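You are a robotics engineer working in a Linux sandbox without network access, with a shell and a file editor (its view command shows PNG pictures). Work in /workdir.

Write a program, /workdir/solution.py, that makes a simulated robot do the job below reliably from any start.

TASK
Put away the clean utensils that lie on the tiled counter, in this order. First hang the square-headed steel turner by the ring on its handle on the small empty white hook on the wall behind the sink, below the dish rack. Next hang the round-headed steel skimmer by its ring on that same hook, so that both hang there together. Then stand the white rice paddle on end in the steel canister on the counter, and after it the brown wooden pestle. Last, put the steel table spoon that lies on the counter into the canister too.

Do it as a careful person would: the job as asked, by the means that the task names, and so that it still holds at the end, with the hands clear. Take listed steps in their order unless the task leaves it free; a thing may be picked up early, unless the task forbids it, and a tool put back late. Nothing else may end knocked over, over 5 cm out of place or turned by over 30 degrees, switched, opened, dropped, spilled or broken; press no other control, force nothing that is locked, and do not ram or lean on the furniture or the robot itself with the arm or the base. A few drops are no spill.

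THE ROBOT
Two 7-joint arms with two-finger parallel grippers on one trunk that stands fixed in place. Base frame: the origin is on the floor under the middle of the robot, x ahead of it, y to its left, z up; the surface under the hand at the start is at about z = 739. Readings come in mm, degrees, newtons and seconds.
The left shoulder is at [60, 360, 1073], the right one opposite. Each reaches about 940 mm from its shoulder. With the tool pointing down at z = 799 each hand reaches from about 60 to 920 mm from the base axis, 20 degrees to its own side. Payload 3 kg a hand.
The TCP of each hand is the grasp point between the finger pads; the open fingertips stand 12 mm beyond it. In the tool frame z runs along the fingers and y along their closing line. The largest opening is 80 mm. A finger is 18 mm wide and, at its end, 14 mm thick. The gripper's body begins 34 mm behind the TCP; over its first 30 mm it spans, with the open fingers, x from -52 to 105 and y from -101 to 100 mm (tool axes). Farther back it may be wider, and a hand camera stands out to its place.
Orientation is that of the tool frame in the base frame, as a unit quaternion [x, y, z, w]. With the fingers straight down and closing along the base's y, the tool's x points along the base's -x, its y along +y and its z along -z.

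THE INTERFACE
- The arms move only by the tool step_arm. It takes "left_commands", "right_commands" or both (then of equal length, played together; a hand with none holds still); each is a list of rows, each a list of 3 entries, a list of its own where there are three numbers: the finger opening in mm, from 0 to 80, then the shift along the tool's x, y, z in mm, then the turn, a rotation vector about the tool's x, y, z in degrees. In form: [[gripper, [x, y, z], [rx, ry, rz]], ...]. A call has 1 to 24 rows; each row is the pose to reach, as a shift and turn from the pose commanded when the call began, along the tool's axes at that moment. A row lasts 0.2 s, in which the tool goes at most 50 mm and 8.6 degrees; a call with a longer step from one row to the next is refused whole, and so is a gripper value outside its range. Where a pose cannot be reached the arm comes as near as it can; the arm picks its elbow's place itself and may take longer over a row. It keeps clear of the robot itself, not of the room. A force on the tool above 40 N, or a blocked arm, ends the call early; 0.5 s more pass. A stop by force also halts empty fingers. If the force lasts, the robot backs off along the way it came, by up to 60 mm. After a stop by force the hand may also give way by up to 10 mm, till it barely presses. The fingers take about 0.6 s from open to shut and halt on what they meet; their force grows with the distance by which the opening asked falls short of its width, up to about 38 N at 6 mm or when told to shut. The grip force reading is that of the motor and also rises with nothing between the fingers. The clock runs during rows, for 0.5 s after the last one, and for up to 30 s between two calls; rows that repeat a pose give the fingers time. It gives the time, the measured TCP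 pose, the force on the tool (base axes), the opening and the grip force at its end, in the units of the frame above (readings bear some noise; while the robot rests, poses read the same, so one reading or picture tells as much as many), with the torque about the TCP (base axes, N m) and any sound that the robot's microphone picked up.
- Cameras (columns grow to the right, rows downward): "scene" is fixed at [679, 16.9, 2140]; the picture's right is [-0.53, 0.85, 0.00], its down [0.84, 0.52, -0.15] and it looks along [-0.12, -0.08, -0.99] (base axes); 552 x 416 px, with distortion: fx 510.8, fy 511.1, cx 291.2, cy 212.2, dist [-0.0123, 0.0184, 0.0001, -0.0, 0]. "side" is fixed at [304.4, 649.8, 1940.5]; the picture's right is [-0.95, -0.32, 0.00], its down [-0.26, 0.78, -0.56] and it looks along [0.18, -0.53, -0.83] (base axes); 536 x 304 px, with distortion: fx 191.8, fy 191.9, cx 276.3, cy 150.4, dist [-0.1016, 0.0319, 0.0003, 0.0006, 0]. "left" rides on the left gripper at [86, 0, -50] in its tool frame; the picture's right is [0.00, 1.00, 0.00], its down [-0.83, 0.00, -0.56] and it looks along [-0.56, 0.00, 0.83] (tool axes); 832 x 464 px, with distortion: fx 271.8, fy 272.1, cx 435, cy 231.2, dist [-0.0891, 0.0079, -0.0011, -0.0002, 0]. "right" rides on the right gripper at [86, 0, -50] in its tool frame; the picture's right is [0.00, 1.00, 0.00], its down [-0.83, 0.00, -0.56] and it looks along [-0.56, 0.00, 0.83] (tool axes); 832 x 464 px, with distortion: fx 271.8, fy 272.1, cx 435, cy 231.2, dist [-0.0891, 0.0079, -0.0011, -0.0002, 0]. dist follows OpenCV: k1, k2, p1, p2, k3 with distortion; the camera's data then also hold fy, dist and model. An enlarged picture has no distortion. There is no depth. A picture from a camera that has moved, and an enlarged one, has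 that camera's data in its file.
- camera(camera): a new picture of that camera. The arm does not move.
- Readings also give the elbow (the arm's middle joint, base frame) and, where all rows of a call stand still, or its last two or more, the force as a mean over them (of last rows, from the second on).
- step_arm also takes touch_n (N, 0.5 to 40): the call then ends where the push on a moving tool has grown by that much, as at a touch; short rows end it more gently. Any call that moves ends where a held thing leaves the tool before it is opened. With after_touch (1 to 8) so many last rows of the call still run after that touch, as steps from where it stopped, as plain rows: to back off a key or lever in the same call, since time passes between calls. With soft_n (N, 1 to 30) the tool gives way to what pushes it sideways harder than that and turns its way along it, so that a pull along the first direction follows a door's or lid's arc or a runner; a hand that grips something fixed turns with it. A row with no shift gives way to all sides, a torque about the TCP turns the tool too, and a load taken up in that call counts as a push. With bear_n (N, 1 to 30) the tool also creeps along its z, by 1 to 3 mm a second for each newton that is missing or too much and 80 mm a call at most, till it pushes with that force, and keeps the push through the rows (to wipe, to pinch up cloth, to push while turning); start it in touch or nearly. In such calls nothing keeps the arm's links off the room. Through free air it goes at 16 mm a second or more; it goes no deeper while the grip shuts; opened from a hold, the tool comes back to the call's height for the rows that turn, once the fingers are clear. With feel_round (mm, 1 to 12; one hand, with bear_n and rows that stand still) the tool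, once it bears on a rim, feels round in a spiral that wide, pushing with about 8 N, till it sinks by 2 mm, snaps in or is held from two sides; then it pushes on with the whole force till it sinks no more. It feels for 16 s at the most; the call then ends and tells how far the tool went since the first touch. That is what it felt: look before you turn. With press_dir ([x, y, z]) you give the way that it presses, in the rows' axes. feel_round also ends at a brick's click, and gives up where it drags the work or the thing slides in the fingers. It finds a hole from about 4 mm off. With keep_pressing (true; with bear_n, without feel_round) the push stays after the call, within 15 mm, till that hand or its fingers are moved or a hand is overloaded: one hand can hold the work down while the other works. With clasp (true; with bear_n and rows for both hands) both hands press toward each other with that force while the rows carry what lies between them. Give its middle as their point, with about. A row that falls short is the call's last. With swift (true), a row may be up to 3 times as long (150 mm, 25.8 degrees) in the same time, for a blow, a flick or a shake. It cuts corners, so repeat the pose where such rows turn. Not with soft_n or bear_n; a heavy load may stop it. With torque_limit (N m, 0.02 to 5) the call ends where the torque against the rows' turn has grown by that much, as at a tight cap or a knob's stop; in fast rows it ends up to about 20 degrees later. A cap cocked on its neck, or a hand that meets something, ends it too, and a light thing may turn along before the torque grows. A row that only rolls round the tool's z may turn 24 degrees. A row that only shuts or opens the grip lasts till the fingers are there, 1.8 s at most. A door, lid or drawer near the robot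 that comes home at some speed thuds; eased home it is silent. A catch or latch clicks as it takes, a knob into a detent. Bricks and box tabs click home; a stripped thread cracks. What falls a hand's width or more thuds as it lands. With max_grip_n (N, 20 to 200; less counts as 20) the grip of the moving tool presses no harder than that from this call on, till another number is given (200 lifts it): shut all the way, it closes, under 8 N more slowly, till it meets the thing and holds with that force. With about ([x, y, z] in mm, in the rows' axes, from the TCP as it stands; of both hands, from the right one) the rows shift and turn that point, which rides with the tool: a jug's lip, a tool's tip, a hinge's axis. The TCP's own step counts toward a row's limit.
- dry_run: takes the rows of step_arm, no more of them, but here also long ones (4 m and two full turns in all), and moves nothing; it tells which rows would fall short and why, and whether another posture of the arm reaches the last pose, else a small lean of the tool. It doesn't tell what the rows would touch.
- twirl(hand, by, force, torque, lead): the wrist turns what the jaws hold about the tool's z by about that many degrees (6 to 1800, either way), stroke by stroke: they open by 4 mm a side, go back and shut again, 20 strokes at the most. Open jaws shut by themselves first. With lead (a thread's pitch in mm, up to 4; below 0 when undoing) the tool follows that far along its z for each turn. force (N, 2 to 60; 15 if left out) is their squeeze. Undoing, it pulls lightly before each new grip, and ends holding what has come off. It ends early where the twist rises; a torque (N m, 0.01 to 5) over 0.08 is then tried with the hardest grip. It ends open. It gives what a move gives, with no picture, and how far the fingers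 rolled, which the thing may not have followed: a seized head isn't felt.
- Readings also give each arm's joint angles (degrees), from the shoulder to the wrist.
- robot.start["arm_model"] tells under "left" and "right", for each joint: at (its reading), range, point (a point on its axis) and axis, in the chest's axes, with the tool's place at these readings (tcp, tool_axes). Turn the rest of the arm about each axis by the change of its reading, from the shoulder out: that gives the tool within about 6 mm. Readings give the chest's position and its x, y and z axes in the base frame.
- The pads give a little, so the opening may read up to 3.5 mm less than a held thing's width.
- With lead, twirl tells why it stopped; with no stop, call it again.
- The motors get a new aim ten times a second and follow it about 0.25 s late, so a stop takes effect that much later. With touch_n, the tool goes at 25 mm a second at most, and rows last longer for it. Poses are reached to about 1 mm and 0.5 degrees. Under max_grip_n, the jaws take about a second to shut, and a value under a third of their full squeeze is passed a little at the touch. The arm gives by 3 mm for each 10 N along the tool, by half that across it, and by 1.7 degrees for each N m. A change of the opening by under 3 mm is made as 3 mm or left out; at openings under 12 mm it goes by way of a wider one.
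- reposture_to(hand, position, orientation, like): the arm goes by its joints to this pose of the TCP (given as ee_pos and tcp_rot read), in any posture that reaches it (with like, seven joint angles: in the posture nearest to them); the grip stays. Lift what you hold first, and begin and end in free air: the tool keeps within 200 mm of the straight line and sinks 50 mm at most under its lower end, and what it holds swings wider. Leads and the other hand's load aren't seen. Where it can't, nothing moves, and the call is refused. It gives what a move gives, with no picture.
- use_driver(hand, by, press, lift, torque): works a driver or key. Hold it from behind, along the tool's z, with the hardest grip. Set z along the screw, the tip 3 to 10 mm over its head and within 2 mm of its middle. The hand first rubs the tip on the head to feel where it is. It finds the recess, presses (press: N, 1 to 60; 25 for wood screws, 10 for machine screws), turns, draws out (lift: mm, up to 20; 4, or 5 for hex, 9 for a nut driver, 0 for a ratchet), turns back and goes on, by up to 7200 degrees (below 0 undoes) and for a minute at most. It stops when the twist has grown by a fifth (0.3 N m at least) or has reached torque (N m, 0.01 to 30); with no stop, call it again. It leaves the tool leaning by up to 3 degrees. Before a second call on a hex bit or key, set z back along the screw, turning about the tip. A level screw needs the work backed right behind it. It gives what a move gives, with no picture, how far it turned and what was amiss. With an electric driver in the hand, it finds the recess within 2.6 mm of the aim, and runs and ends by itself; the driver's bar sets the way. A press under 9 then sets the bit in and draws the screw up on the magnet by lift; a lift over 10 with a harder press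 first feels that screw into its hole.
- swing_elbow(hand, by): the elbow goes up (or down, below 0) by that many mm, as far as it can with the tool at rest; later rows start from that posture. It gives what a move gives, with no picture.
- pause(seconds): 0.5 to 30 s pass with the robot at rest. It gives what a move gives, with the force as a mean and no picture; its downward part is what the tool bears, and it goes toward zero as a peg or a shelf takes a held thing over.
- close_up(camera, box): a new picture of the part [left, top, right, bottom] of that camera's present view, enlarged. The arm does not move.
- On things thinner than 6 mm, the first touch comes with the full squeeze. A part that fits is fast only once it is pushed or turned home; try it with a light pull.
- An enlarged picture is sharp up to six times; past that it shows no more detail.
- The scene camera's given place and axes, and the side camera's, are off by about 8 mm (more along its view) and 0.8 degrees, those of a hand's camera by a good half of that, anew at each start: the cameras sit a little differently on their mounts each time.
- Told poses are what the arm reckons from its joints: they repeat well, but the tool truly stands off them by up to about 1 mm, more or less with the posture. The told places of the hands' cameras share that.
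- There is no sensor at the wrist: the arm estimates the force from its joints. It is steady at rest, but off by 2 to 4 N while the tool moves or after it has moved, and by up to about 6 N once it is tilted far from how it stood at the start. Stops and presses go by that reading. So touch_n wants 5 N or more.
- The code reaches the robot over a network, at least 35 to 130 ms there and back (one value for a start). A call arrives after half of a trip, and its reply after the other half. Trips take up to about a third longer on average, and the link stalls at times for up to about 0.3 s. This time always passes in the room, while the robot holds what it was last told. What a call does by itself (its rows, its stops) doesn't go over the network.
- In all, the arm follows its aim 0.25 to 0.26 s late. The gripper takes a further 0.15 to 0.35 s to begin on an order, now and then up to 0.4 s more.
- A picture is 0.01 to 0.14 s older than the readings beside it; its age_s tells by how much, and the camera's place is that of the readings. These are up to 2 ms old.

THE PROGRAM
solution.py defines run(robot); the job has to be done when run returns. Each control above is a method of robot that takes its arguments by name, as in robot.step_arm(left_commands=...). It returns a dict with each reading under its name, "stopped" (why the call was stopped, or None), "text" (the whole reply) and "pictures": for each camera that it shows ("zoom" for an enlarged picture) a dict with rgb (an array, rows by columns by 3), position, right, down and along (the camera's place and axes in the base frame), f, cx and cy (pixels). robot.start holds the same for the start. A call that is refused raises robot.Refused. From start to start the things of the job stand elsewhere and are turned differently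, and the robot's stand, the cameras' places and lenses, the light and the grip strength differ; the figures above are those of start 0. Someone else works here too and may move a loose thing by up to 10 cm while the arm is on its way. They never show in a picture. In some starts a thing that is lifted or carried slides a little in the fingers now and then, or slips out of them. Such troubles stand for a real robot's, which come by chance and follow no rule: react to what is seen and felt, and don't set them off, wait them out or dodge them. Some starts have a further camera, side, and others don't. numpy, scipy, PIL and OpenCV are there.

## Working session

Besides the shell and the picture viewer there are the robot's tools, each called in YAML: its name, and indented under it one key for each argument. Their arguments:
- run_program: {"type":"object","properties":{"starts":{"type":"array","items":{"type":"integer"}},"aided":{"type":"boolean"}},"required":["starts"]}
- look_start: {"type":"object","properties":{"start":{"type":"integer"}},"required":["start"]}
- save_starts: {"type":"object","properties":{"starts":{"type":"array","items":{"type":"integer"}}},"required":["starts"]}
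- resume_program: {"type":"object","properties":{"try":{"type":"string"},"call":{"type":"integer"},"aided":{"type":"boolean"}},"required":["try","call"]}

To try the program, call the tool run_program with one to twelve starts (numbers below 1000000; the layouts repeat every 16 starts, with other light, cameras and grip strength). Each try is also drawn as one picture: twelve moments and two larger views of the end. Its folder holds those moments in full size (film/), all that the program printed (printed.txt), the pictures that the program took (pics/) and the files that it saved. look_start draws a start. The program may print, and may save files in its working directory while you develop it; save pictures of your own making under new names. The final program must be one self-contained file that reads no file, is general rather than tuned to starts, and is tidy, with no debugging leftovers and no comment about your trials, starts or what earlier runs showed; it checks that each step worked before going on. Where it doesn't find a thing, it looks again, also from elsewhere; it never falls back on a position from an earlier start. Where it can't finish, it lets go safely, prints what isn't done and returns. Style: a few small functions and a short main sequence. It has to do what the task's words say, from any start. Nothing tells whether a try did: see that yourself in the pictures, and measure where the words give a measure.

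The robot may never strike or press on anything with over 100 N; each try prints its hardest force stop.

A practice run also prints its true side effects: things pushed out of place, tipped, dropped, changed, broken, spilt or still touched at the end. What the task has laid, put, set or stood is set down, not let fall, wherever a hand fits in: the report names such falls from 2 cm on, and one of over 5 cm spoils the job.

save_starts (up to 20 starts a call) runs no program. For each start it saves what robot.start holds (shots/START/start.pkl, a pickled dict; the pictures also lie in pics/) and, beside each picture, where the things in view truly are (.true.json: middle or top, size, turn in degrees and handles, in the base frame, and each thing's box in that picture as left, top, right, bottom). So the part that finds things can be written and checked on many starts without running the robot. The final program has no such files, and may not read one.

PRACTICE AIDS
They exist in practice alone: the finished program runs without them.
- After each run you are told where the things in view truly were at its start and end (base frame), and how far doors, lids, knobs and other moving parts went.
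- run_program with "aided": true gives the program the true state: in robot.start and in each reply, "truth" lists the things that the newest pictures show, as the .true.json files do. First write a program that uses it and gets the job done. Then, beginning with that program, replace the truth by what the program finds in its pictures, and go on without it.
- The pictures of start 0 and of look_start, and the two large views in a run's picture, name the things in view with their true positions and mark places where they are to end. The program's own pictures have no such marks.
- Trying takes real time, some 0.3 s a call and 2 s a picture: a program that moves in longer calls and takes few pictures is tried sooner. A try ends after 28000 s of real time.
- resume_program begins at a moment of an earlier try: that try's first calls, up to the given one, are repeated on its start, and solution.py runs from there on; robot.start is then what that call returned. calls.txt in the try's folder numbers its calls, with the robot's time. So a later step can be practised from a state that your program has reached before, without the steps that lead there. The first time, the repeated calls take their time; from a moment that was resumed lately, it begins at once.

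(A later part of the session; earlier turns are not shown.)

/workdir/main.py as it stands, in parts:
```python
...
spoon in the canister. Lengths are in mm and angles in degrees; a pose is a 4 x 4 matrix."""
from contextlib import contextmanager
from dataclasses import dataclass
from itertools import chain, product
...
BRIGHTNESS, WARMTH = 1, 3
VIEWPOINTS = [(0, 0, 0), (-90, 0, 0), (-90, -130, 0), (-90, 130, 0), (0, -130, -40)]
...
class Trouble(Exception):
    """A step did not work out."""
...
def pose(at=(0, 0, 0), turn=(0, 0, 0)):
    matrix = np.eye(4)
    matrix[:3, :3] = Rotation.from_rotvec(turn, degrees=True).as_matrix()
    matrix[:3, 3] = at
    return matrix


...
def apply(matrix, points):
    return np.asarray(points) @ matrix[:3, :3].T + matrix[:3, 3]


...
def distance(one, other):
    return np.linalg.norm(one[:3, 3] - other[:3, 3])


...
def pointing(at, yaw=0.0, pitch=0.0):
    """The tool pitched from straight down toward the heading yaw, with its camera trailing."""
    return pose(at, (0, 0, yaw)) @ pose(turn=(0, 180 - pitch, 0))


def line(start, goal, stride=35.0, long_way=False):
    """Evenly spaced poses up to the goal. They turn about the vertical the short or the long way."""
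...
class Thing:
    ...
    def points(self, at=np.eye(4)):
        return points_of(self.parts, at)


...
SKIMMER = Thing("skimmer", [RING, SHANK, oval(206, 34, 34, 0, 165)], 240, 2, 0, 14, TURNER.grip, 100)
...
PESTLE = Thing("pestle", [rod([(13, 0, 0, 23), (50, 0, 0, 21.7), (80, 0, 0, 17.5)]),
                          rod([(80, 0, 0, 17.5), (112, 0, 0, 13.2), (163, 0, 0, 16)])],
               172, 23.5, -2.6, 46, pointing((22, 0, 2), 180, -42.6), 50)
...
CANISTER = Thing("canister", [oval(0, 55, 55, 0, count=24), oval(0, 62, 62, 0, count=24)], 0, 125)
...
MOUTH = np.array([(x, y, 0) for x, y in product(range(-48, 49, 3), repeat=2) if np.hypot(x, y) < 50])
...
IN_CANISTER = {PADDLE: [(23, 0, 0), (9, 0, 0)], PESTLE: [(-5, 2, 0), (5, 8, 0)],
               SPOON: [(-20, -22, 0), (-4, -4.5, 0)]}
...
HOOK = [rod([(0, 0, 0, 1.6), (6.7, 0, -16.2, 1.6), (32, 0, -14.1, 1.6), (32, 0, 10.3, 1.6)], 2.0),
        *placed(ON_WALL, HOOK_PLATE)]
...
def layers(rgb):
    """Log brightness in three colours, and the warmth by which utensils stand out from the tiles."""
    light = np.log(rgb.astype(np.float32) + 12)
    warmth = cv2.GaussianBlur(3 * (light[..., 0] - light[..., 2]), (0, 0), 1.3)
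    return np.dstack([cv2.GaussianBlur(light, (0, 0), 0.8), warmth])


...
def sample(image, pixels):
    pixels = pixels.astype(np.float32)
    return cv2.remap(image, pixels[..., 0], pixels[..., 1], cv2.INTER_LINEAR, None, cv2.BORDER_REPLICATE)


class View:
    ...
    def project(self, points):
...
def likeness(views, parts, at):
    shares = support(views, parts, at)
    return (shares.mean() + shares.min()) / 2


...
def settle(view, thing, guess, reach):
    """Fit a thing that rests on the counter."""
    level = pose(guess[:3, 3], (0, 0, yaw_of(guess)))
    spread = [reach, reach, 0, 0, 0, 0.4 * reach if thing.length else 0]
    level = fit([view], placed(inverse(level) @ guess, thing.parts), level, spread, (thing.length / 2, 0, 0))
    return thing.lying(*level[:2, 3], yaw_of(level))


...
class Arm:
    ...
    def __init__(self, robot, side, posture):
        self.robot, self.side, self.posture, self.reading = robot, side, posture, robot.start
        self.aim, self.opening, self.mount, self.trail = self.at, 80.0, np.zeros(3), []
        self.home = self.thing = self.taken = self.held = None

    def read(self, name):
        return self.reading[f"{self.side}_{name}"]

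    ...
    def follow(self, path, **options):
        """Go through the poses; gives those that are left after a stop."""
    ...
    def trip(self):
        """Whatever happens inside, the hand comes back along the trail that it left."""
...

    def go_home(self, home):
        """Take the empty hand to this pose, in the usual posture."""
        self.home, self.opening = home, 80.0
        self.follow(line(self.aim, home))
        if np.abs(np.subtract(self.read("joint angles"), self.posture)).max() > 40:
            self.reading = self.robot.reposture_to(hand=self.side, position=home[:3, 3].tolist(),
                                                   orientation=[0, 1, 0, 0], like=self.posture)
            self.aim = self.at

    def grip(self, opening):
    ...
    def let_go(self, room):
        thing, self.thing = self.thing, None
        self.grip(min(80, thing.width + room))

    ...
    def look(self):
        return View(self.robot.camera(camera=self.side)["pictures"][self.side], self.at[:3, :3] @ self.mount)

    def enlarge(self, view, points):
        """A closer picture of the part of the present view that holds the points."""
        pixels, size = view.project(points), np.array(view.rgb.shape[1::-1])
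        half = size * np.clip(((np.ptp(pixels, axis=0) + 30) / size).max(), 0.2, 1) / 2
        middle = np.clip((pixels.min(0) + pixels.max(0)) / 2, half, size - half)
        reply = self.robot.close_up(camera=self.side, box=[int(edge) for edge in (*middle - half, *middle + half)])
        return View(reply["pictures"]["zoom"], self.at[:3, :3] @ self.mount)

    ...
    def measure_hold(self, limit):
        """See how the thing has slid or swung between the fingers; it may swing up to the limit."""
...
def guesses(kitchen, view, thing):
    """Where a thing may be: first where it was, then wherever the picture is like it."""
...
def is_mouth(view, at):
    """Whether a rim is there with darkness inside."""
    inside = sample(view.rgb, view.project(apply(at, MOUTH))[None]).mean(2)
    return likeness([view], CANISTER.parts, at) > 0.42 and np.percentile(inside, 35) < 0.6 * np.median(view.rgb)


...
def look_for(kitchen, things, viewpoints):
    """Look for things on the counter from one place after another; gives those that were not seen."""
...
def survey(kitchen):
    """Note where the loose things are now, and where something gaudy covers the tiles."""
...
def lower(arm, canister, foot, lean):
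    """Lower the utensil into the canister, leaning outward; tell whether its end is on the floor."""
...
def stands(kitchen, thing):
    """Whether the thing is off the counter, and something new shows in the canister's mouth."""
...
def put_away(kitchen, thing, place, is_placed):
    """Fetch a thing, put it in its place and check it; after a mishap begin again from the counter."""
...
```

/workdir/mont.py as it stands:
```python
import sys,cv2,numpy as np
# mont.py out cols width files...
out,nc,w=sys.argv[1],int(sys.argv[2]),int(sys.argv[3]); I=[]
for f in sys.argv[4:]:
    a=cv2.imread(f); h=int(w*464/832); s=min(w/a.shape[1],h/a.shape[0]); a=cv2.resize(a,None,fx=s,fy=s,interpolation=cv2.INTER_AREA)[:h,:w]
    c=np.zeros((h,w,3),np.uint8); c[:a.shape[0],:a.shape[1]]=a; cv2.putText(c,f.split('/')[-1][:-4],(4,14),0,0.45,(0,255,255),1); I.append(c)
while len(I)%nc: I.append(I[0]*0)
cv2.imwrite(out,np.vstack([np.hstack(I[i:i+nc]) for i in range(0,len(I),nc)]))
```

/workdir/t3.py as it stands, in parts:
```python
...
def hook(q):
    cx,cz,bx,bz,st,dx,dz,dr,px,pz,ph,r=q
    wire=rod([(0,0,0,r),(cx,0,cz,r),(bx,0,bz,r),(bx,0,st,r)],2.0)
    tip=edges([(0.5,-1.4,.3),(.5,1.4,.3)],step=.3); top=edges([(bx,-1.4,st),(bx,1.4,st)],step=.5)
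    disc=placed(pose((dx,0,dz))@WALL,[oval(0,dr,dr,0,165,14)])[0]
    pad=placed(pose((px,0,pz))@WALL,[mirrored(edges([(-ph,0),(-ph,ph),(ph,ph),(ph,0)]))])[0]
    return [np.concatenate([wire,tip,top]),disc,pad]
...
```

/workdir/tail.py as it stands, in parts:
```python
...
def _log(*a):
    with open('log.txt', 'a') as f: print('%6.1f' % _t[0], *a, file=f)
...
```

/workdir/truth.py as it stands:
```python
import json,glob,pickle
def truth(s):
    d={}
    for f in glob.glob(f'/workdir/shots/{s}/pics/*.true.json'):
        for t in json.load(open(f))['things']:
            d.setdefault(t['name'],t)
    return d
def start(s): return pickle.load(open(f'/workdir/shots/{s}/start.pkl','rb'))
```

```bash
cd /workdir && sed -n 420,820p main.py
```

```text
        """Take the empty hand to this pose, in the usual posture."""
        self.home, self.opening = home, 80.0
        self.follow(line(self.aim, home))
        if np.abs(np.subtract(self.read("joint angles"), self.posture)).max() > 40:
            self.reading = self.robot.reposture_to(hand=self.side, position=home[:3, 3].tolist(),
                                                   orientation=[0, 1, 0, 0], like=self.posture)
            self.aim = self.at

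    def grip(self, opening):
        self.opening = float(opening)
        self.follow([self.aim])

    def let_go(self, room):
        thing, self.thing = self.thing, None
        self.grip(min(80, thing.width + room))

    def check_hold(self):
        if self.thing and not 0.6 * self.thing.width < self.read("finger_gap") + 1 < self.thing.width + 6:
            name = self.thing.name
            self.let_go(26)
            raise Trouble(f"the {name} is not in the hand")

    def look(self):
        return View(self.robot.camera(camera=self.side)["pictures"][self.side], self.at[:3, :3] @ self.mount)

    def enlarge(self, view, points):
        """A closer picture of the part of the present view that holds the points."""
        pixels, size = view.project(points), np.array(view.rgb.shape[1::-1])
        half = size * np.clip(((np.ptp(pixels, axis=0) + 30) / size).max(), 0.2, 1) / 2
        middle = np.clip((pixels.min(0) + pixels.max(0)) / 2, half, size - half)
        reply = self.robot.close_up(camera=self.side, box=[int(edge) for edge in (*middle - half, *middle + half)])
        return View(reply["pictures"]["zoom"], self.at[:3, :3] @ self.mount)

    def look_at(self, parts, at):
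        return self.enlarge(self.look(), points_of(parts, at))

    def calibrate(self):
        """Find where the camera truly sits, judged by the open fingers in its picture."""
        view = self.look()
        fits = [fit([view], [FINGER_PADS], pose(depth * view.axes[2]) @ self.at, [4, 4, 4, 0, 0, 0], count=400)
                for depth in (0, -8, 8, -16, 16)]
        best = max(fits, key=lambda at: likeness([view], [FINGER_PADS], at))
        if likeness([view], [FINGER_PADS], best) > 0.7:
            self.mount -= (inverse(self.at) @ best)[:3, 3]

    def measure_hold(self, limit):
        """See how the thing has slid or swung between the fingers; it may swing up to the limit."""
        view, thing, pivot = self.look(), self.thing, (inverse(self.held)[0, 3], 0, 0)
        fingers = view.project(self.at[:3, 3])[1] - 25
        for swing in (0, 15):
            at = self.at @ self.held @ about(pivot, (0, swing, 0))
            rows = [view.outline(part, at[None])[0, :, 0, 1] for part in thing.parts]
            parts = [part[(0 < row) & (row < fingers)] for part, row in zip(thing.parts, rows)]
            if parts := [part for part in parts if len(part)]:
                close = self.enlarge(view, points_of(parts, at)).by_warmth()
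                at = fit([close], parts, at, [4, 1, 0, 0, 6, 0.7], pivot, 28, 500)
                if likeness([close], parts, at) > 0.58:
                    break
        else:
            raise Trouble(f"the {thing.name} does not lie in the hand as it should")
        self.held = inverse(self.at) @ at
        if np.linalg.norm(turn_of(self.held @ thing.grip)) > limit:
            raise Trouble(f"the {thing.name} has swung in the hand")


# ---------------------------------------------------------------- the kitchen

class Kitchen:
    """The arms, and what is known of the room: the hook and where each loose thing was last seen."""

    def __init__(self, robot):
        self.left = Arm(robot, "left", [0, -20, 0, 135, 0, 65, 0])
        self.right = Arm(robot, "right", [-66, 40, 116, 135, -37, 70, 71])
        self.hook, self.places, self.clutter, self.before, self.done = None, {}, {}, {}, []

    @property
    def wall(self):
        return self.hook[0, 3] + 36

    def arm_for(self, thing):
        return self.right if thing in ON_HOOK else self.left

    def clearance(self, points, thing):
        """How far the points stay from the wall, the rack, and all on the counter but that thing."""
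        posts = [*self.clutter.values()]
        for other, at in self.places.items():
            if other is not thing:
                posts.append(np.concatenate(placed(at, other.parts))[::2, 0])
            if other is CANISTER and PADDLE in self.done:
                posts.append([(*at[:3, 3], 72)])
        posts = np.concatenate(posts)
        aside = cdist(points[:, :2], posts[:, :2]) - np.maximum(np.abs(posts[:, 3]), 6)
        above = points[:, 2:] - posts[:, 2] - np.abs(posts[:, 3])
        back = self.wall - points[:, 0]
        return min(np.maximum(aside, above).min(), back.min() - 115, np.maximum(back - 215, 1215 - points[:, 2]).min())


def facing_wall(at):
    return pointing(at, 190, -110)


def find_hook(arm):
    """Search the wall behind the sink from afar, then measure the hook from both sides."""
    with arm.trip():
        for y in (-450, -370, -530):
            arm.move(facing_wall((560, y, 1110)))
            view = arm.enlarge(arm.look(), np.array([(860, y - 150, 1270), (860, y + 150, 1130)]))
            planes = [pose((x, y - 170, 1120), turn_of(ON_WALL)) for x in range(740, 1020, 15)]
            found = [entry for plane in planes
                     for entry in match(view, HOOK_PLATE, BRIGHTNESS, plane, (160, 340), [0], 1.5)]
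            for guess in distinct(found, 2, 50):
                hook = fit([view], HOOK, guess @ inverse(ON_WALL), [6, 2, 2, 0, 0, 0])
                for back, sides in ((150, [0]), (70, [-65, 65])):
                    views = []
                    for side in sides:
                        arm.move(facing_wall(hook[:3, 3] + (-back, side, -60)))
                        views.append(arm.look_at(HOOK, hook))
                    hook = fit(views, HOOK, hook, [back / 25, 2, 2, 0, 0, 0], count=500)
                if likeness(views, HOOK, hook) > 0.4:
                    return hook
    raise Trouble("the hook was not found")


def guesses(kitchen, view, thing):
    """Where a thing may be: first where it was, then wherever the picture is like it."""
    if thing in kitchen.places:
        yield kitchen.places[thing]
    plane = pose((kitchen.wall - COUNTER_DEPTH - 40, view.eye[1] - 450, thing.points(thing.lying(0, 0, 0))[:, 2].mean()))
    layer, yaws = (BRIGHTNESS, [0]) if thing is CANISTER else (WARMTH, range(0, 360, 3))
    for at in distinct(match(view, thing.parts, layer, plane, (480, 900), yaws, 3), 3, 25):
        yield thing.lying(*at[:2, 3], yaw_of(at))


def is_mouth(view, at):
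    """Whether a rim is there with darkness inside."""
    inside = sample(view.rgb, view.project(apply(at, MOUTH))[None]).mean(2)
    return likeness([view], CANISTER.parts, at) > 0.42 and np.percentile(inside, 35) < 0.6 * np.median(view.rgb)


def spot(kitchen, arm, view, thing):
    """Look closely at each guess; note the thing's place and tell whether it was seen."""
    for guess in guesses(kitchen, view, thing):
        close = view if thing is CANISTER else arm.enlarge(view, thing.points(guess))
        at = settle(close, thing, guess, 5)
        if is_mouth(view, at) if thing is CANISTER else likeness([close], thing.parts[-2:], at) > 0.62:
            kitchen.places[thing] = at
            return True
    return False


def look_for(kitchen, things, viewpoints):
    """Look for things on the counter from one place after another; gives those that were not seen."""
    for shift in viewpoints:
        if things:
            arm = kitchen.arm_for(things[0])
            with arm.trip():
                arm.move(pose(shift) @ arm.home)
                view = arm.look()
                things = [thing for thing in things if not spot(kitchen, arm, view, thing)]
    return things


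def survey(kitchen):
    """Note where the loose things are now, and where something gaudy covers the tiles."""
    for arm in (kitchen.left, kitchen.right):
        if things := [thing for thing in THINGS if kitchen.arm_for(thing) is arm and thing not in kitchen.done]:
            view = arm.look()
            look_for(kitchen, [thing for thing in things if not spot(kitchen, arm, view, thing)], VIEWPOINTS[1:2])
            spots = block((kitchen.wall - 400, kitchen.wall - 120), view.eye[1] + (-200, 300), (COUNTER, COUNTER))[::2]
            colours = sample(layers(view.rgb), view.project(spots[None]))[0]
            gaudy = spots[np.abs(colours[:, 0] - colours[:, 1]) > 0.65]
            kitchen.clutter[arm] = np.c_[gaudy + 72 * UP, np.zeros(len(gaudy))]


def hand_round(thing):
    finger = FINGER + (0, min(40, thing.width / 2 + 13), 0)
    return np.concatenate([HAND, finger, finger * (1, -1, 1)])


def route(kitchen, thing, at, grip):
    """A clear path from home to just above this grip on a thing that lies there; empty if none."""
    arm, goal, hand = kitchen.arm_for(thing), at @ grip, hand_round(thing)
    if kitchen.clearance(apply(goal, hand), thing) < 3:
        return []
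    laden = np.concatenate([hand, thing.points(inverse(grip))])
    for lift, long_way in product((110, 200), (False, True)):
        path = line(arm.aim, raised(goal, lift), long_way=long_way)
        if (len(path) < 45 and all(kitchen.clearance(apply(step, laden), thing) > 3 for step in path[::-2])
                and arm.reaches(path + [goal])):
            return path + [raised(goal, 65)]
    return []


def take(arm, thing, at, swing, grip, path):
    """Go to a thing, look once more, feel down to it, grasp it and bring it home."""
    with arm.trip():
        arm.move(*path)
        view = arm.look()
        at = settle(view, thing, at, 4)
        if likeness([view], thing.parts[:2], at) < 0.4:
            raise Trouble(f"the {thing.name} is not where it was")
        goal = at @ swing @ grip
        arm.opening = min(80, thing.width + 26)
        arm.move(raised(goal, 45))
        if not arm.feel(raised(goal, 6)):
            arm.bear(raised(goal, -7 if grip is thing.grip and thing is not PESTLE else -0.5))
        if arm.at[2, 3] > goal[2, 3] + 3:
            raise Trouble(f"something is in the way of the {thing.name}")
        arm.grip(0)
        x, _, z = (inverse(at @ swing) @ arm.at)[:3, 3]
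        arm.thing, arm.taken = thing, pose((x, 0, z), turn_of(grip))
        arm.held = inverse(arm.taken)
        arm.check_hold()
        if grip is thing.grip:
            try:
                arm.measure_hold(13)
            except Trouble:
                arm.let_go(26)
                raise
    arm.check_hold()


def free_spots(kitchen, thing):
    """Places on the bare tiles for a thing, the roomiest and nearest first."""
    arm = kitchen.arm_for(thing)
    yaws, shifts = ((0, -20), range(-40, 121, 20)) if arm is kitchen.right else ((45, -45, 90, -90), range(-280, 201, 40))
    points, spots = np.concatenate([apply(thing.grip, hand_round(thing)), thing.points()]), []
    for yaw, x, y in product(yaws, (-90, -65, -40, -10, 20), shifts):
        at = thing.lying(*(arm.home[:3, 3] + (x, y, 0) - heading(yaw) * thing.length / 2)[:2], yaw)
        edge = thing.points(at)[:, 0].min() - (kitchen.wall - COUNTER_DEPTH)
        if edge > 10 and (room := kitchen.clearance(apply(at, points), thing)) > 4:
            spots.append((min(room, edge, 35) - np.hypot(x, y) / 25, at))
    return [at for _, at in sorted(spots, key=lambda entry: -entry[0])]


def lay_down(kitchen, arm):
    """Put the thing in the hand on the counter, if possible where its working grip can take it."""
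    thing, spots = arm.thing, free_spots(kitchen, arm.thing)
    handy = (at for at in spots if route(kitchen, thing, at, thing.grip))
    for at in chain(handy, spots, [kitchen.places[thing]]):
        if path := route(kitchen, thing, at, arm.taken):
            kitchen.places[thing] = at
            with arm.trip():
                arm.move(*path)
                if not arm.feel(raised(at @ arm.taken, 6)):
                    arm.bear(at @ arm.taken)
                arm.let_go(26)
            return
    raise Trouble(f"there is no room for the {thing.name}")


def grips(kitchen, thing, at):
    """Ways to take a thing: the working grip, then upright ones that only serve to move it.
    Jaws that come in askew swing the thing into line."""
    upright = [pointing((x, 0, max(2, 13.3 - thing.height - x * np.radians(thing.slope))), yaw, -thing.slope)
               for x in range(thing.balance, 15, -20) for yaw in (0, 180)]
    for skews, choice in (((0, -12, 12, -24, 24), [thing.grip]), ((0, -20, 20, -40, 40), upright)):
        for skew, grip in product(skews, choice):
            swing = about(grip[:3, 3], (0, 0, skew))
            if skew == 0 or kitchen.clearance(thing.points(at @ swing), thing) > 0:
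                yield grip, swing


def fetch(kitchen, thing):
    """Get a thing into its working grip; where it lies awkwardly, lay it out better first.
    Tells whether it was on the counter."""
    arm = kitchen.arm_for(thing)
    for _ in range(3):
        if arm.thing:
            lay_down(kitchen, arm)
        arm.go_home(arm.home)
        survey(kitchen)
        if look_for(kitchen, [thing], VIEWPOINTS):
            return False
        at = kitchen.places[thing]
        for grip, swing in grips(kitchen, thing, at):
            if path := route(kitchen, thing, at @ swing, grip):
                take(arm, thing, at, swing, grip, path)
                if grip is thing.grip:
                    return True
                break
    raise Trouble(f"the {thing.name} cannot be reached")


def thread(arm, hook, depth):
    """Thread the ring over the hook's tip and lower it onto the wire; tell whether it hangs."""
    def tool_for(x, z, swing, y=0):
        ring = hook @ pose((x, y, z), (0, 0, 10)) @ pose(turn=(0, 90 + swing, 0)) @ pose(turn=(180, 0, 0))
        return ring @ inverse(arm.held)

    arm.move(tool_for(-25, -30, 26, -70))
    arm.measure_hold(23)
    arm.move(tool_for(-25, 4, 26), tool_for(-12, 4, 26), stride=20)
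    with arm.trip():
        if arm.feel(tool_for(0, 2, 26), tool_for(5, -10, 26), tool_for(9, -15, 18), tool_for(depth, -15, 4)):
            return False
        if not arm.bear(tool_for(depth, -29, 4)):
            arm.trail[1:] = [tool_for(-20, -29, 4)]
            return False
        arm.let_go(26)
    return True


def hang(kitchen, thing):
    arm, hook = kitchen.right, kitchen.hook
    with arm.trip():
        arm.move(facing_wall((560, hook[1, 3], 1110)))
        for _ in range(3):
            with arm.trip():
                if thread(arm, hook, ON_HOOK[thing]):
                    return
            arm.check_hold()
    raise Trouble(f"the ring of the {thing.name} did not go onto the hook")


def hangs(kitchen, thing):
    """Whether the thing is seen to hang on the hook, the skimmer with the turner behind it."""
    arm, hook = kitchen.right, kitchen.hook
    outlines = {thing: thing.parts, **({TURNER: [SHOULDERS]} if thing is SKIMMER else {})}
    with arm.trip():
        arm.move(facing_wall((560, hook[1, 3], 1110)))
        for side in (0, -70, 70):
            arm.move(facing_wall(hook[:3, 3] + (-150, side, -170)))
            view = arm.look_at(thing.parts, hook @ pose((20, 0, -22), (0, 90, 0))).by_warmth()
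            for one, parts in list(outlines.items()):
                at = fit([view], parts, hook @ pose((ON_HOOK[one], 0, -21), (0, 90, 0)), [2, 3, 3, 8, 2, 2])
                if likeness([view], parts[-2:], at) > 0.66:
                    del outlines[one]
            if not outlines:
                return True
    kitchen.done = [one for one in kitchen.done if one not in outlines]
    return False


def lower(arm, canister, foot, lean):
    """Lower the utensil into the canister, leaning outward; tell whether its end is on the floor."""
    def tool_for(x, height):
        upright = pose(turn=(0, 90, 0)) @ pose((-arm.thing.length, 0, 0), (180, 0, 0))
        at = pose(canister[:3, 3], (0, 0, -55)) @ pose(foot + (x, 0, height), np.cross(UP, lean)) @ upright
        return at @ inverse(arm.held)

    arm.move(tool_for(-90, 45))
    arm.move(tool_for(0, 20), stride=20)
    return not arm.feel(tool_for(0, 12 - CANISTER_DEPTH), stride=4) and arm.bear(tool_for(0, -12 - CANISTER_DEPTH))


def stand(kitchen, thing):
    arm = kitchen.left
    for turn in (0, -50, 50):
        if look_for(kitchen, [CANISTER], VIEWPOINTS):
            raise Trouble("the canister was not found")
        canister, kitchen.before[thing] = kitchen.places[CANISTER], arm.look()
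        arm.measure_hold(13)
        with arm.trip():
            if lower(arm, canister, *apply(pose(turn=(0, 0, turn)), IN_CANISTER[thing])):
                view = arm.look()
                if is_mouth(view, settle(view, CANISTER, canister, 4)) or True:
                    arm.let_go(14)
                    return
    raise Trouble(f"the {thing.name} did not go into the canister")


def stands(kitchen, thing):
    """Whether the thing is off the counter, and something new shows in the canister's mouth."""
    if thing not in kitchen.before or look_for(kitchen, [thing, CANISTER], VIEWPOINTS[:2]) != [thing]:
        return False
    before, after = (sample(layers(view.rgb)[..., BRIGHTNESS], view.project(apply(kitchen.places[CANISTER], MOUTH))[None])
                     for view in (kitchen.before[thing], kitchen.left.look()))
    changed = np.mean(np.abs(after - before) > 0.25)
    _log('   changed', changed)
    return changed > 0.005


def put_away(kitchen, thing, place, is_placed):
    """Fetch a thing, put it in its place and check it; after a mishap begin again from the counter."""
    arm = kitchen.arm_for(thing)
    for _ in range(8):
        try:
            if fetch(kitchen, thing):
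                place(kitchen, thing)
            if is_placed(kitchen, thing):
                kitchen.done.append(thing)
                kitchen.places.pop(thing, None)
                return
            print(f"Trying again: the {thing.name} is not seen in its place")
        except (Trouble, arm.robot.Refused) as trouble:
            print(f"Trying again: {trouble}")
    if arm.thing:
        lay_down(kitchen, arm)
    raise Trouble(f"the {thing.name} could not be put away")


def get_ready(kitchen):
    """Calibrate the hand cameras, find the hook, and bring both hands over the counter."""
    for arm, y in ((kitchen.left, 400), (kitchen.right, -60)):
        arm.go_home(pointing((400, y, 1060)))
        arm.calibrate()
    kitchen.hook = find_hook(kitchen.right)
    for arm, y in ((kitchen.left, 900), (kitchen.right, 450)):
        arm.go_home(pointing((kitchen.wall - 340, kitchen.hook[1, 3] + y, 1060)))
```

```bash
cd /workdir && cat tail.py lg.sh show.py; ls; ls runs | tail -20
```

```text
# ================= development tail
import pickle, time, traceback, inspect
_n = [0]; _truth = {}; _t = [0.0]
def _log(*a):
    with open('log.txt', 'a') as f: print('%6.1f' % _t[0], *a, file=f)
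def _p(T): return '(%.1f %.1f %.1f | y%.1f)' % (*T[:3, 3], yaw_of(T))
def _p6(T): return '(%.1f %.1f %.1f | %.1f %.1f %.1f)' % (*T[:3, 3], *turn_of(T))
def _who():
    return '>'.join([f.function for f in inspect.stack(0)[2:9][::-1] if not f.function.startswith(('_', '<', 'run', 'follow', 'put_away', 'call', 'main'))][-3:])
_arms = {}
_ai0 = Arm.__init__
def _ai(s, *a): _ai0(s, *a); _arms[s.side] = s
Arm.__init__ = _ai
def _hold(h, T):
    a = _arms.get(h)
    return _off(a.thing, T @ a.held) if a and a.thing else ''
class _Robot:
    def __init__(s, r): s._r = r; s.start = r.start; s.Refused = r.Refused; s._see(r.start)
    def _see(s, r):
        _t[0] = r.get('t', _t[0])
        for t in r.get('truth') or []: _truth[t['name']] = dict(t, n=_n[0])
    def __getattr__(s, name):
        def call(**k):
            _n[0] += 1
            try: r = getattr(s._r, name)(**k)
            except s.Refused as e: _log('!! REFUSED', name, _who(), e); raise
            s._see(r)
            if name in ('step_arm', 'reposture_to'):
                h = k.get('hand') or ('left' if 'left_commands' in k else 'right')
                T = pose(r[h + '_ee_pos'], Rotation.from_quat(r[h + '_tcp_rot']).as_rotvec(degrees=True))
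                _log('#%d' % _n[0], h[0], _who(), _p(T), 'p%.0f' % np.degrees(np.arctan2(T[2, 0], -T[2, 2])), np.round(r[h + '_joint angles']).astype(int).tolist(), 'F', r[h + '_wrist_force'], 'gap', r[h + '_finger_gap'], (r['stopped'] or '')[:110], _hold(h, T), *[l for l in r['text'].split('\n') if 'sound' in l.lower() or 'heard' in l.lower()])
            if name == 'dry_run': _log('   dry', r['text'][:170].replace('\n', ' ') if 'short' in r['text'] else 'ok')
            return r
        return call
def _saving(f):
    def _g(s, *a, **k):
        v = f(s, *a, **k); v.tag = 'v%03d' % _n[0]
        pickle.dump(dict(view=v.__dict__, at=s.at, side=s.side, who=_who(), truth=dict(_truth), held=s.held, thing=s.thing and s.thing.name), open(v.tag + '.pkl', 'wb'))
        return v
    return _g
Arm.look = _saving(Arm.look); Arm.enlarge = _saving(Arm.enlarge)
_N = {'turner': 'steel turner', 'skimmer': 'steel skimmer', 'spoon': 'table spoon', 'canister': 'steel canister'}
def _mid(th): return np.array([(th.length - 10.8) / 2 if th in (TURNER, SKIMMER) else th.length / 2, 0, -62.5 * (th is CANISTER)])
def _off(th, at):
    t = _truth.get(_N.get(th.name, th.name))
    return '' if not t else 'TRUE %s tilt %s/%.0f age %d' % ((apply(inverse(at), t['centre']) - _mid(th)).round(1), t['tilt'], np.degrees(np.arcsin(-at[2, 0])), _n[0] - t['n'])
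_like0 = likeness
def likeness(views, parts, at):
    l = _like0(views, parts, at)
    if parts[0] is not FINGER_PADS:
        loc = inspect.stack(0)[1].frame.f_locals
        th = CANISTER if parts is CANISTER.parts else loc.get('one') or loc.get('thing') or getattr(loc.get('self'), 'thing', None)
        _log('   like', _who(), th.name.split()[-1] if th else '', *[v.tag for v in views], _p6(at), support(views, parts, at).round(2), '%.2f' % l, _off(th, at) if th else '')
        pickle.dump(dict(at=at, name=th and th.name), open(views[0].tag + '.fit', 'wb'))
        for v in views:
            im = v.__dict__.setdefault('im', v.rgb[:, :, ::-1].copy())
            for a, b in v.outline(np.concatenate(parts), at[None])[0]:
                if np.abs([a, b]).max() < 1e4: cv2.line(im, tuple(((a * .7 + b * .3) * 16).astype(int)), tuple(((b * .7 + a * .3) * 16).astype(int)), (0, 0, 255), 1, cv2.LINE_AA, 4)
            cv2.imwrite(v.tag + '.jpg', im)
    return l
_init0 = Trouble.__init__
def _tinit(s, *a): _init0(s, *a); _log('!! TROUBLE', *a)
Trouble.__init__ = _tinit
_mh0 = Arm.measure_hold
def _mh(arm, *a):
    h = arm.held; r = _mh0(arm, *a); _log('   hold change', _p6(inverse(h) @ arm.held)); return r
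Arm.measure_hold = _mh
_run0 = run
def run(robot):
    try: _run0(_Robot(robot))
    except Exception as e: _log(traceback.format_exc()); print(repr(e))
#!/bin/bash
# lg.sh run start [from] [to]
sed -e 's/stopped in row \([0-9]*\) ([a-z]* hand): /STOP\1 /' -e 's/the force on the tool changed by as much as was asked.*/touch/' -e 's/; the commanded.*one//' -e 's/, / /g' -e 's/  */ /g' runs/*$1_start$2/log.txt | cut -c1-190 | sed -n "${3:-1},${4:-\$}p"
import sys,os,subprocess,glob
from dev import *
# show.py run start cols width tags...
R=glob.glob(f'runs/*{sys.argv[1]}_start{sys.argv[2]}')[0]; F=[]
for t in sys.argv[5:]:
    t=next(k for k in range(int(t),9999) if os.path.exists(f"{R}/v{k:03d}.pkl")); f=f"{R}/v{t:03d}"
    if os.path.exists(f+'.jpg'): F.append(f+'.jpg')
    else: cv2.imwrite(f'v/{int(t):03d}.png',lv(f).rgb[:,:,::-1]); F.append(f'v/{int(t):03d}.png')
subprocess.run(['python3','mont.py','v/m.png',*sys.argv[3:5],*F])
a.txt
aid.py
b.txt
base.py
dev.py
ds.py
fp.py
kin.py
lg.sh
main.py
main_v1.py
main_v2.py
mont.py
p1_old.py
p1_vision.py
pics
runs
shots
show.py
solution.py
solution_014.py
st.py
start0
t1.py
t10.py
t11.py
t12.py
t13.py
t14.py
t2.py
t3.py
t4.py
t5.py
t6.py
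t7.py
t8.py
t9.py
tail.py
truth.py
v
x1.py
007_start12
008_start2
008_start28
009_start0
010_start28
011_start28
012_start26
012_start28
013_start26
013_start28
014_start12
014_start26
014_start29
015_start26
016_start32
016_start33
016_start35
016_start41
016_start43
016_start46
```

```bash
cd /workdir && sed -n 818,840p main.py; cat ds.py t12.py t13.py dev.py
```

```text
    for arm, y in ((kitchen.left, 900), (kitchen.right, 450)):
        arm.go_home(pointing((kitchen.wall - 340, kitchen.hook[1, 3] + y, 1060)))


def run(robot):
    kitchen = Kitchen(robot)
    try:
        get_ready(kitchen)
        for thing in ON_HOOK:
            put_away(kitchen, thing, hang, hangs)
        kitchen.right.go_home(pointing((400, -300, 1100)))
        for thing in IN_CANISTER:
            put_away(kitchen, thing, stand, stands)
        print("All five utensils are put away.")
    except (Trouble, robot.Refused) as trouble:
        left = [thing.name for thing in (*ON_HOOK, *IN_CANISTER) if thing not in kitchen.done]
        print(f"Stopped: {trouble}. Not put away: {', '.join(left)}.")
import re,collections
from dev import *
TH={t.name.split()[-1]:t for t in THINGS}
def dataset(runs,lo=0.4):
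    D=[]; seen=collections.Counter()
    for r in runs:
      for d in sorted(glob.glob(f'runs/{r}_*')):
        for l in open(d+'/log.txt'):
            m=re.search(r'like \S*spot (\w+) (v\d+) \((\S+) (\S+) (\S+) \| \S+ \S+ (\S+)\) \[([^\]]*)\] ([-\d.]+) TRUE \[([^\]]*)\]',l)
            if not m: continue
            th=TH[m[1]]; e=np.array(m[9].split(),float); at=th.lying(float(m[3]),float(m[4]),float(m[6])); L=float(m[8]); ok=np.linalg.norm(e)<15
            if L<lo and not ok: continue
            v=lv(f'{d}/{m[2]}'); key=(d,m[1],ok,*(at[:2,3]//30),*(v.eye[:2]//40))
            seen[key]+=1
            if seen[key]<2: D.append((th,ok,d[5:].replace('_start','/')+m[2],v,at))
    return D
def report(D,f,name):
    print(name); R=collections.defaultdict(list)
    for th,ok,tag,v,at in D: R[th.name,ok].append((round(float(f(v,th,at)),2),tag))
    for th in THINGS[:5]:
        print('  ',th.name[-6:],'T',len(R[th.name,True]),*['%s %s'%x for x in sorted(R[th.name,True])[:3]],'| F',len(R[th.name,False]),*['%s %s'%x for x in sorted(R[th.name,False])[::-1][:3]])
from ds import *
D=dataset(['013','014','016'])
def warm(v,th,at):
    v.fields={}; v.by_warmth(); at=settle(v,th,at,2); return likeness([v],th.parts[-2:],at)
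def signed(d,refit):
  def f(v,th,at):
    if refit: v.fields={}; v.by_warmth(); at=settle(v,th,at,2)
    W=layers(v.rgb)[...,WARMTH]; S=[]
    for part in th.parts[-2:]:
        px=v.outline(part,at[None])[0]; mid=px.mean(1); way=px[:,1]-px[:,0]; n=way[:,::-1]*[1,-1]; n/=np.linalg.norm(n,axis=1,keepdims=True)
        n*=np.sign(((mid-mid.mean(0))*n).sum(1,keepdims=True)); n*=d*v.focal[0]/np.linalg.norm(at[:3,3]-v.eye)
        a,b,c=(sample(W,(mid+k*n)[None])[0] for k in(-1,1,3))
        S.append(np.mean(np.tanh((a-b)/0.08)))
    return (np.mean(S)+min(S))/2
  return f
report(D,lambda v,th,at:likeness([v],th.parts[-2:],at),'now')
report(D,warm,'warmth')
report(D,signed(1.5,0),'signed1.5'); report(D,signed(2.5,0),'signed2.5')
from dev import *
for s in (32,33,35):
    d=f'runs/016_start{s}'; V=[]
    for f in sorted(glob.glob(d+'/v*.pkl')):
        v=lv(f)
        if v.d['side']=='left' and abs(v.focal[0]-272)<20 and abs(v.d['at'][2,3]-1060)<3 and v.d['at'][2,2]<-.99:
            if not V or np.linalg.norm(v.d['at'][:3,3]-V[0][1].d['at'][:3,3])<5:
                if V or v.d['who'].endswith('survey'): V.append((f[-8:-4],v))
    c=true_pose(s,CANISTER); P=apply(c,MOUTH)
    S=[sample(layers(v.rgb)[...,1],v.project(P)[None]) for _,v in V]
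    print(s,' '.join('%s%s:%.2f/%.2f'%(V[i][0],(V[i][1].d['thing'] or '-')[-3:],np.mean(np.abs(S[i]-S[i-1])>.25),np.mean(np.abs(S[i]-S[i-1]-np.median(S[i]-S[i-1]))>.4)) for i in range(1,len(V))))
    if s==32:
        ims=[]
        for n,v in V:
            x,y=v.project(c[:3,3]).astype(int); im=cv2.resize(v.rgb[y-60:y+60,x-70:x+70,::-1],None,fx=1.5,fy=1.5); cv2.putText(im,n,(2,12),0,.5,(0,255,255)); ims.append(im)
        ims=ims[3:]; ims+=[ims[0]*0]*(-len(ims)%8); cv2.imwrite('v/m.png',np.vstack([np.hstack(ims[i:i+8]) for i in range(0,len(ims),8)]))
import pickle,json,glob,sys,time,os
from main import *
from truth import truth,start
np.set_printoptions(precision=2,suppress=True,linewidth=200)
def load(n): return pickle.load(open(n if n.endswith('.pkl') else n+'.pkl','rb'))
def tool(p,h):
    s=p['state']; T=np.eye(4); T[:3,3]=s[h+'_ee_pos']; T[:3,:3]=Rotation.from_quat(s[h+'_tcp_rot']).as_matrix(); return T
def lv(n):
    d=load(n); v=View.__new__(View); v.__dict__=d['view']; v.fields={}; v.layers=slice(None); v.d=d; return v
def draw(v,parts,at,im=None,k=1,col=(0,0,255)):
    if im is None: im=cv2.resize(v.rgb[:,:,::-1],None,fx=k,fy=k,interpolation=cv2.INTER_CUBIC)
    for a,b in (v.outline(np.concatenate(parts),at[None])[0]+.5)*k-.5:
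        if np.abs([a,b]).max()<1e4: cv2.line(im,tuple(((a*.75+b*.25)*16).astype(int)),tuple(((b*.75+a*.25)*16).astype(int)),col,1,cv2.LINE_AA,4)
    return im
def p6(T): return '(%.1f %.1f %.1f | %.1f %.1f %.1f)' % (*T[:3, 3], *turn_of(T))
def true_pose(tr,th):
    if isinstance(tr,int): tr=truth(tr%16)
    t=tr[{'turner':'steel turner','skimmer':'steel skimmer','spoon':'table spoon','canister':'steel canister'}.get(th.name,th.name)]
    c=np.array(t['centre'])
    if th is CANISTER: return th.lying(c[0],c[1],0)
    yaw={'turner':0,'skimmer':0,'pestle':13.6}.get(th.name,t['yaw'])
    o=c-heading(yaw)*((th.length-10.8)/2 if th in(TURNER,SKIMMER) else th.length/2)
    return th.lying(o[0],o[1],yaw)
```

```bash
cd /workdir && cp main.py main_v3.py && python3 - <<'E'
s=open('main.py').read()
def rep(a,b):
    global s
    assert s.count(a)==1,(s.count(a),a)
    s=s.replace(a,b)
rep("from contextlib import contextmanager\n","from contextlib import contextmanager, suppress\n")
rep("return (shares.mean() + shares.min()) / 2","return (shares.mean() + shares[-2:].min()) / 2")
rep("self.home = self.thing = self.taken = self.held = None","self.home = self.rest = self.thing = self.taken = self.held = None")
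rep('''    def go_home(self, home):
        """Take the empty hand to this pose, in the usual posture."""
        self.home, self.opening = home, 80.0
        self.follow(line(self.aim, home))
        if np.abs(np.subtract(self.read("joint angles"), self.posture)).max() > 40:
            self.reading = self.robot.reposture_to(hand=self.side, position=home[:3, 3].tolist(),
                                                   orientation=[0, 1, 0, 0], like=self.posture)
            self.aim = self.at
''','''    def go_home(self, new=None):
        """Take the empty hand to its home or to a new one, with the arm in its usual posture."""
        if new is not None:
            self.home, self.rest = pointing(new), np.inf
        self.opening = 80.0
        self.follow(line(self.aim, self.home))
        if np.abs(np.subtract(self.read("joint angles"), self.rest)).max() > 15:
            with suppress(self.robot.Refused):
                self.reading = self.robot.reposture_to(hand=self.side, position=self.home[:3, 3].tolist(),
                                                       orientation=[0, 1, 0, 0], like=self.posture)
                self.aim, self.rest = self.at, self.read("joint angles")
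''')
rep("if likeness(views, HOOK, hook) > 0.4:","if likeness(views, HOOK, hook) > 0.45:")
rep('''def spot(kitchen, arm, view, thing):
    """Look closely at each guess; note the thing's place and tell whether it was seen."""
    for guess in guesses(kitchen, view, thing):
        close = view if thing is CANISTER else arm.enlarge(view, thing.points(guess))
        at = settle(close, thing, guess, 5)
        if is_mouth(view, at) if thing is CANISTER else likeness([close], thing.parts[-2:], at) > 0.62:
''','''def is_utensil(view, thing, at):
    """Whether its outline is there, filled with brown for the pestle alone."""
    axis = apply(at, np.linspace((20, 0, 0), (thing.length - 10, 0, 0), 30))
    brown = np.median(sample(layers(view.rgb)[..., WARMTH], view.project(axis)[None])) > 1
    return likeness([view], thing.parts, at) > 0.72 and brown == (thing is PESTLE)


def spot(kitchen, arm, view, thing):
    """Look closely at each guess; note the thing's place and tell whether it was seen."""
    for guess in guesses(kitchen, view, thing):
        close = view if thing is CANISTER else arm.enlarge(view, thing.points(guess))
        at = settle(close, thing, guess, 5)
        if is_mouth(view, at) if thing is CANISTER else is_utensil(close, thing, at):
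''')
rep("        arm.go_home(arm.home)\n        survey(kitchen)","        arm.go_home()\n        survey(kitchen)")
rep('''if thing is SKIMMER else {})}
    with arm.trip():''','''if thing is SKIMMER else {})}
    arm.go_home()
    with arm.trip():''')
rep('''def stand(kitchen, thing):
    arm = kitchen.left
    for turn in (0, -50, 50):
        if look_for(kitchen, [CANISTER], VIEWPOINTS):
            raise Trouble("the canister was not found")
        canister, kitchen.before[thing] = kitchen.places[CANISTER], arm.look()
        arm.measure_hold(13)
        with arm.trip():
            if lower(arm, canister, *apply(pose(turn=(0, 0, turn)), IN_CANISTER[thing])):
                view = arm.look()
                if is_mouth(view, settle(view, CANISTER, canister, 4)) or True:
                    arm.let_go(14)
                    return
    raise Trouble(f"the {thing.name} did not go into the canister")
''','''def look_into_canister(kitchen):
    """Find the canister; gives its place and the brightness inside its mouth."""
    if look_for(kitchen, [CANISTER], VIEWPOINTS):
        raise Trouble("the canister was not found")
    view, at = kitchen.left.look(), kitchen.places[CANISTER]
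    return at, sample(layers(view.rgb)[..., BRIGHTNESS], view.project(apply(at, MOUTH))[None])


def stand(kitchen, thing):
    arm = kitchen.left
    for turn in (0, -50, 50):
        canister, kitchen.before[thing] = look_into_canister(kitchen)
        arm.measure_hold(13)
        with arm.trip():
            if lower(arm, canister, *apply(pose(turn=(0, 0, turn)), IN_CANISTER[thing])):
                arm.let_go(14)
                return
    raise Trouble(f"the {thing.name} did not go into the canister")
''')
a=s.index("def stands("); b=s.index("def put_away(")
s=s[:a]+'''def stands(kitchen, thing):
    """Whether the canister has kept its place and something new shows in its mouth."""
    if thing not in kitchen.before:
        return False
    kitchen.left.go_home()
    was = kitchen.places[CANISTER]
    canister, inside = look_into_canister(kitchen)
    change = inside - kitchen.before[thing]
    return distance(was, canister) < 15 and np.mean(np.abs(change - np.median(change)) > 0.35) > 0.02


'''+s[b:]
rep("        arm.go_home(pointing((400, y, 1060)))","        arm.go_home((400, y, 1060))")
rep("arm.go_home(pointing((kitchen.wall - 340, kitchen.hook[1, 3] + y, 1060)))","arm.go_home((kitchen.wall - 340, kitchen.hook[1, 3] + y, 1060))")
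rep("kitchen.right.go_home(pointing((400, -300, 1100)))","kitchen.right.go_home((400, -300, 1100))")
open('main.py','w').write(s)
t=open('tail.py').read()
t=t.replace("_run0 = run\n","""_lic0 = look_into_canister; _in = [0]
def look_into_canister(k):
    at, inside = _lic0(k); c = inside - _in[0]; _in[0] = inside
    _log('   mouth change', [round(float(np.mean(np.abs(c - np.median(c)) > x)), 3) for x in (.25, .35, .5)]); return at, inside
_run0 = run
""")
open('tail.py','w').write(t)
E
cat fp.py; cat main.py tail.py > solution.py; python3 -c "import solution"
```

```text
import sys,re,glob,collections
from dev import *
F=collections.defaultdict(list); T=collections.defaultdict(list)
TH={t.name.split()[-1]:t for t in THINGS}
for r in sys.argv[1:]:
  for d in sorted(glob.glob(f'runs/{r}_*')):
    for l in open(d+'/log.txt'):
        m=re.search(r'like \S*spot (\w+) (v\d+) \((\S+) (\S+) (\S+) \| \S+ \S+ (\S+)\) \[([^\]]*)\] ([-\d.]+) TRUE \[([^\]]*)\]',l)
        if not m: continue
        th=TH[m[1]]; e=np.array(m[9].split(),float); at=th.lying(float(m[3]),float(m[4]),float(m[6])); L=float(m[8])
        if L<0.45 and np.linalg.norm(e)>15: continue
        v=lv(f'{d}/{m[2]}'); W=layers(v.rgb)[...,WARMTH]
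        w=np.median(sample(W,v.project(apply(at,block((10,th.length-10),(0,0),(0,0))))[None]))
        (T if np.linalg.norm(e)<15 else F)[m[1]].append((L,round(float(w),2),d[5:].replace('_start','/')+m[2],*np.round(apply(at,(th.length/2,0,0))[:2]).astype(int).tolist(),m[7]))
for k in TH:
    if T[k]: print(k,'TRUE',len(T[k]),'warmth',np.percentile([t[1] for t in T[k]],[0,50,100]),*sorted(T[k])[:3],sep=' ')
    seen=[]
    for f in sorted(F[k],reverse=True):
        key=(f[2].split('v')[0],f[3]//60,f[4]//60)
        if key not in seen and len(seen)<9: seen.append(key); print('    false',f)
```

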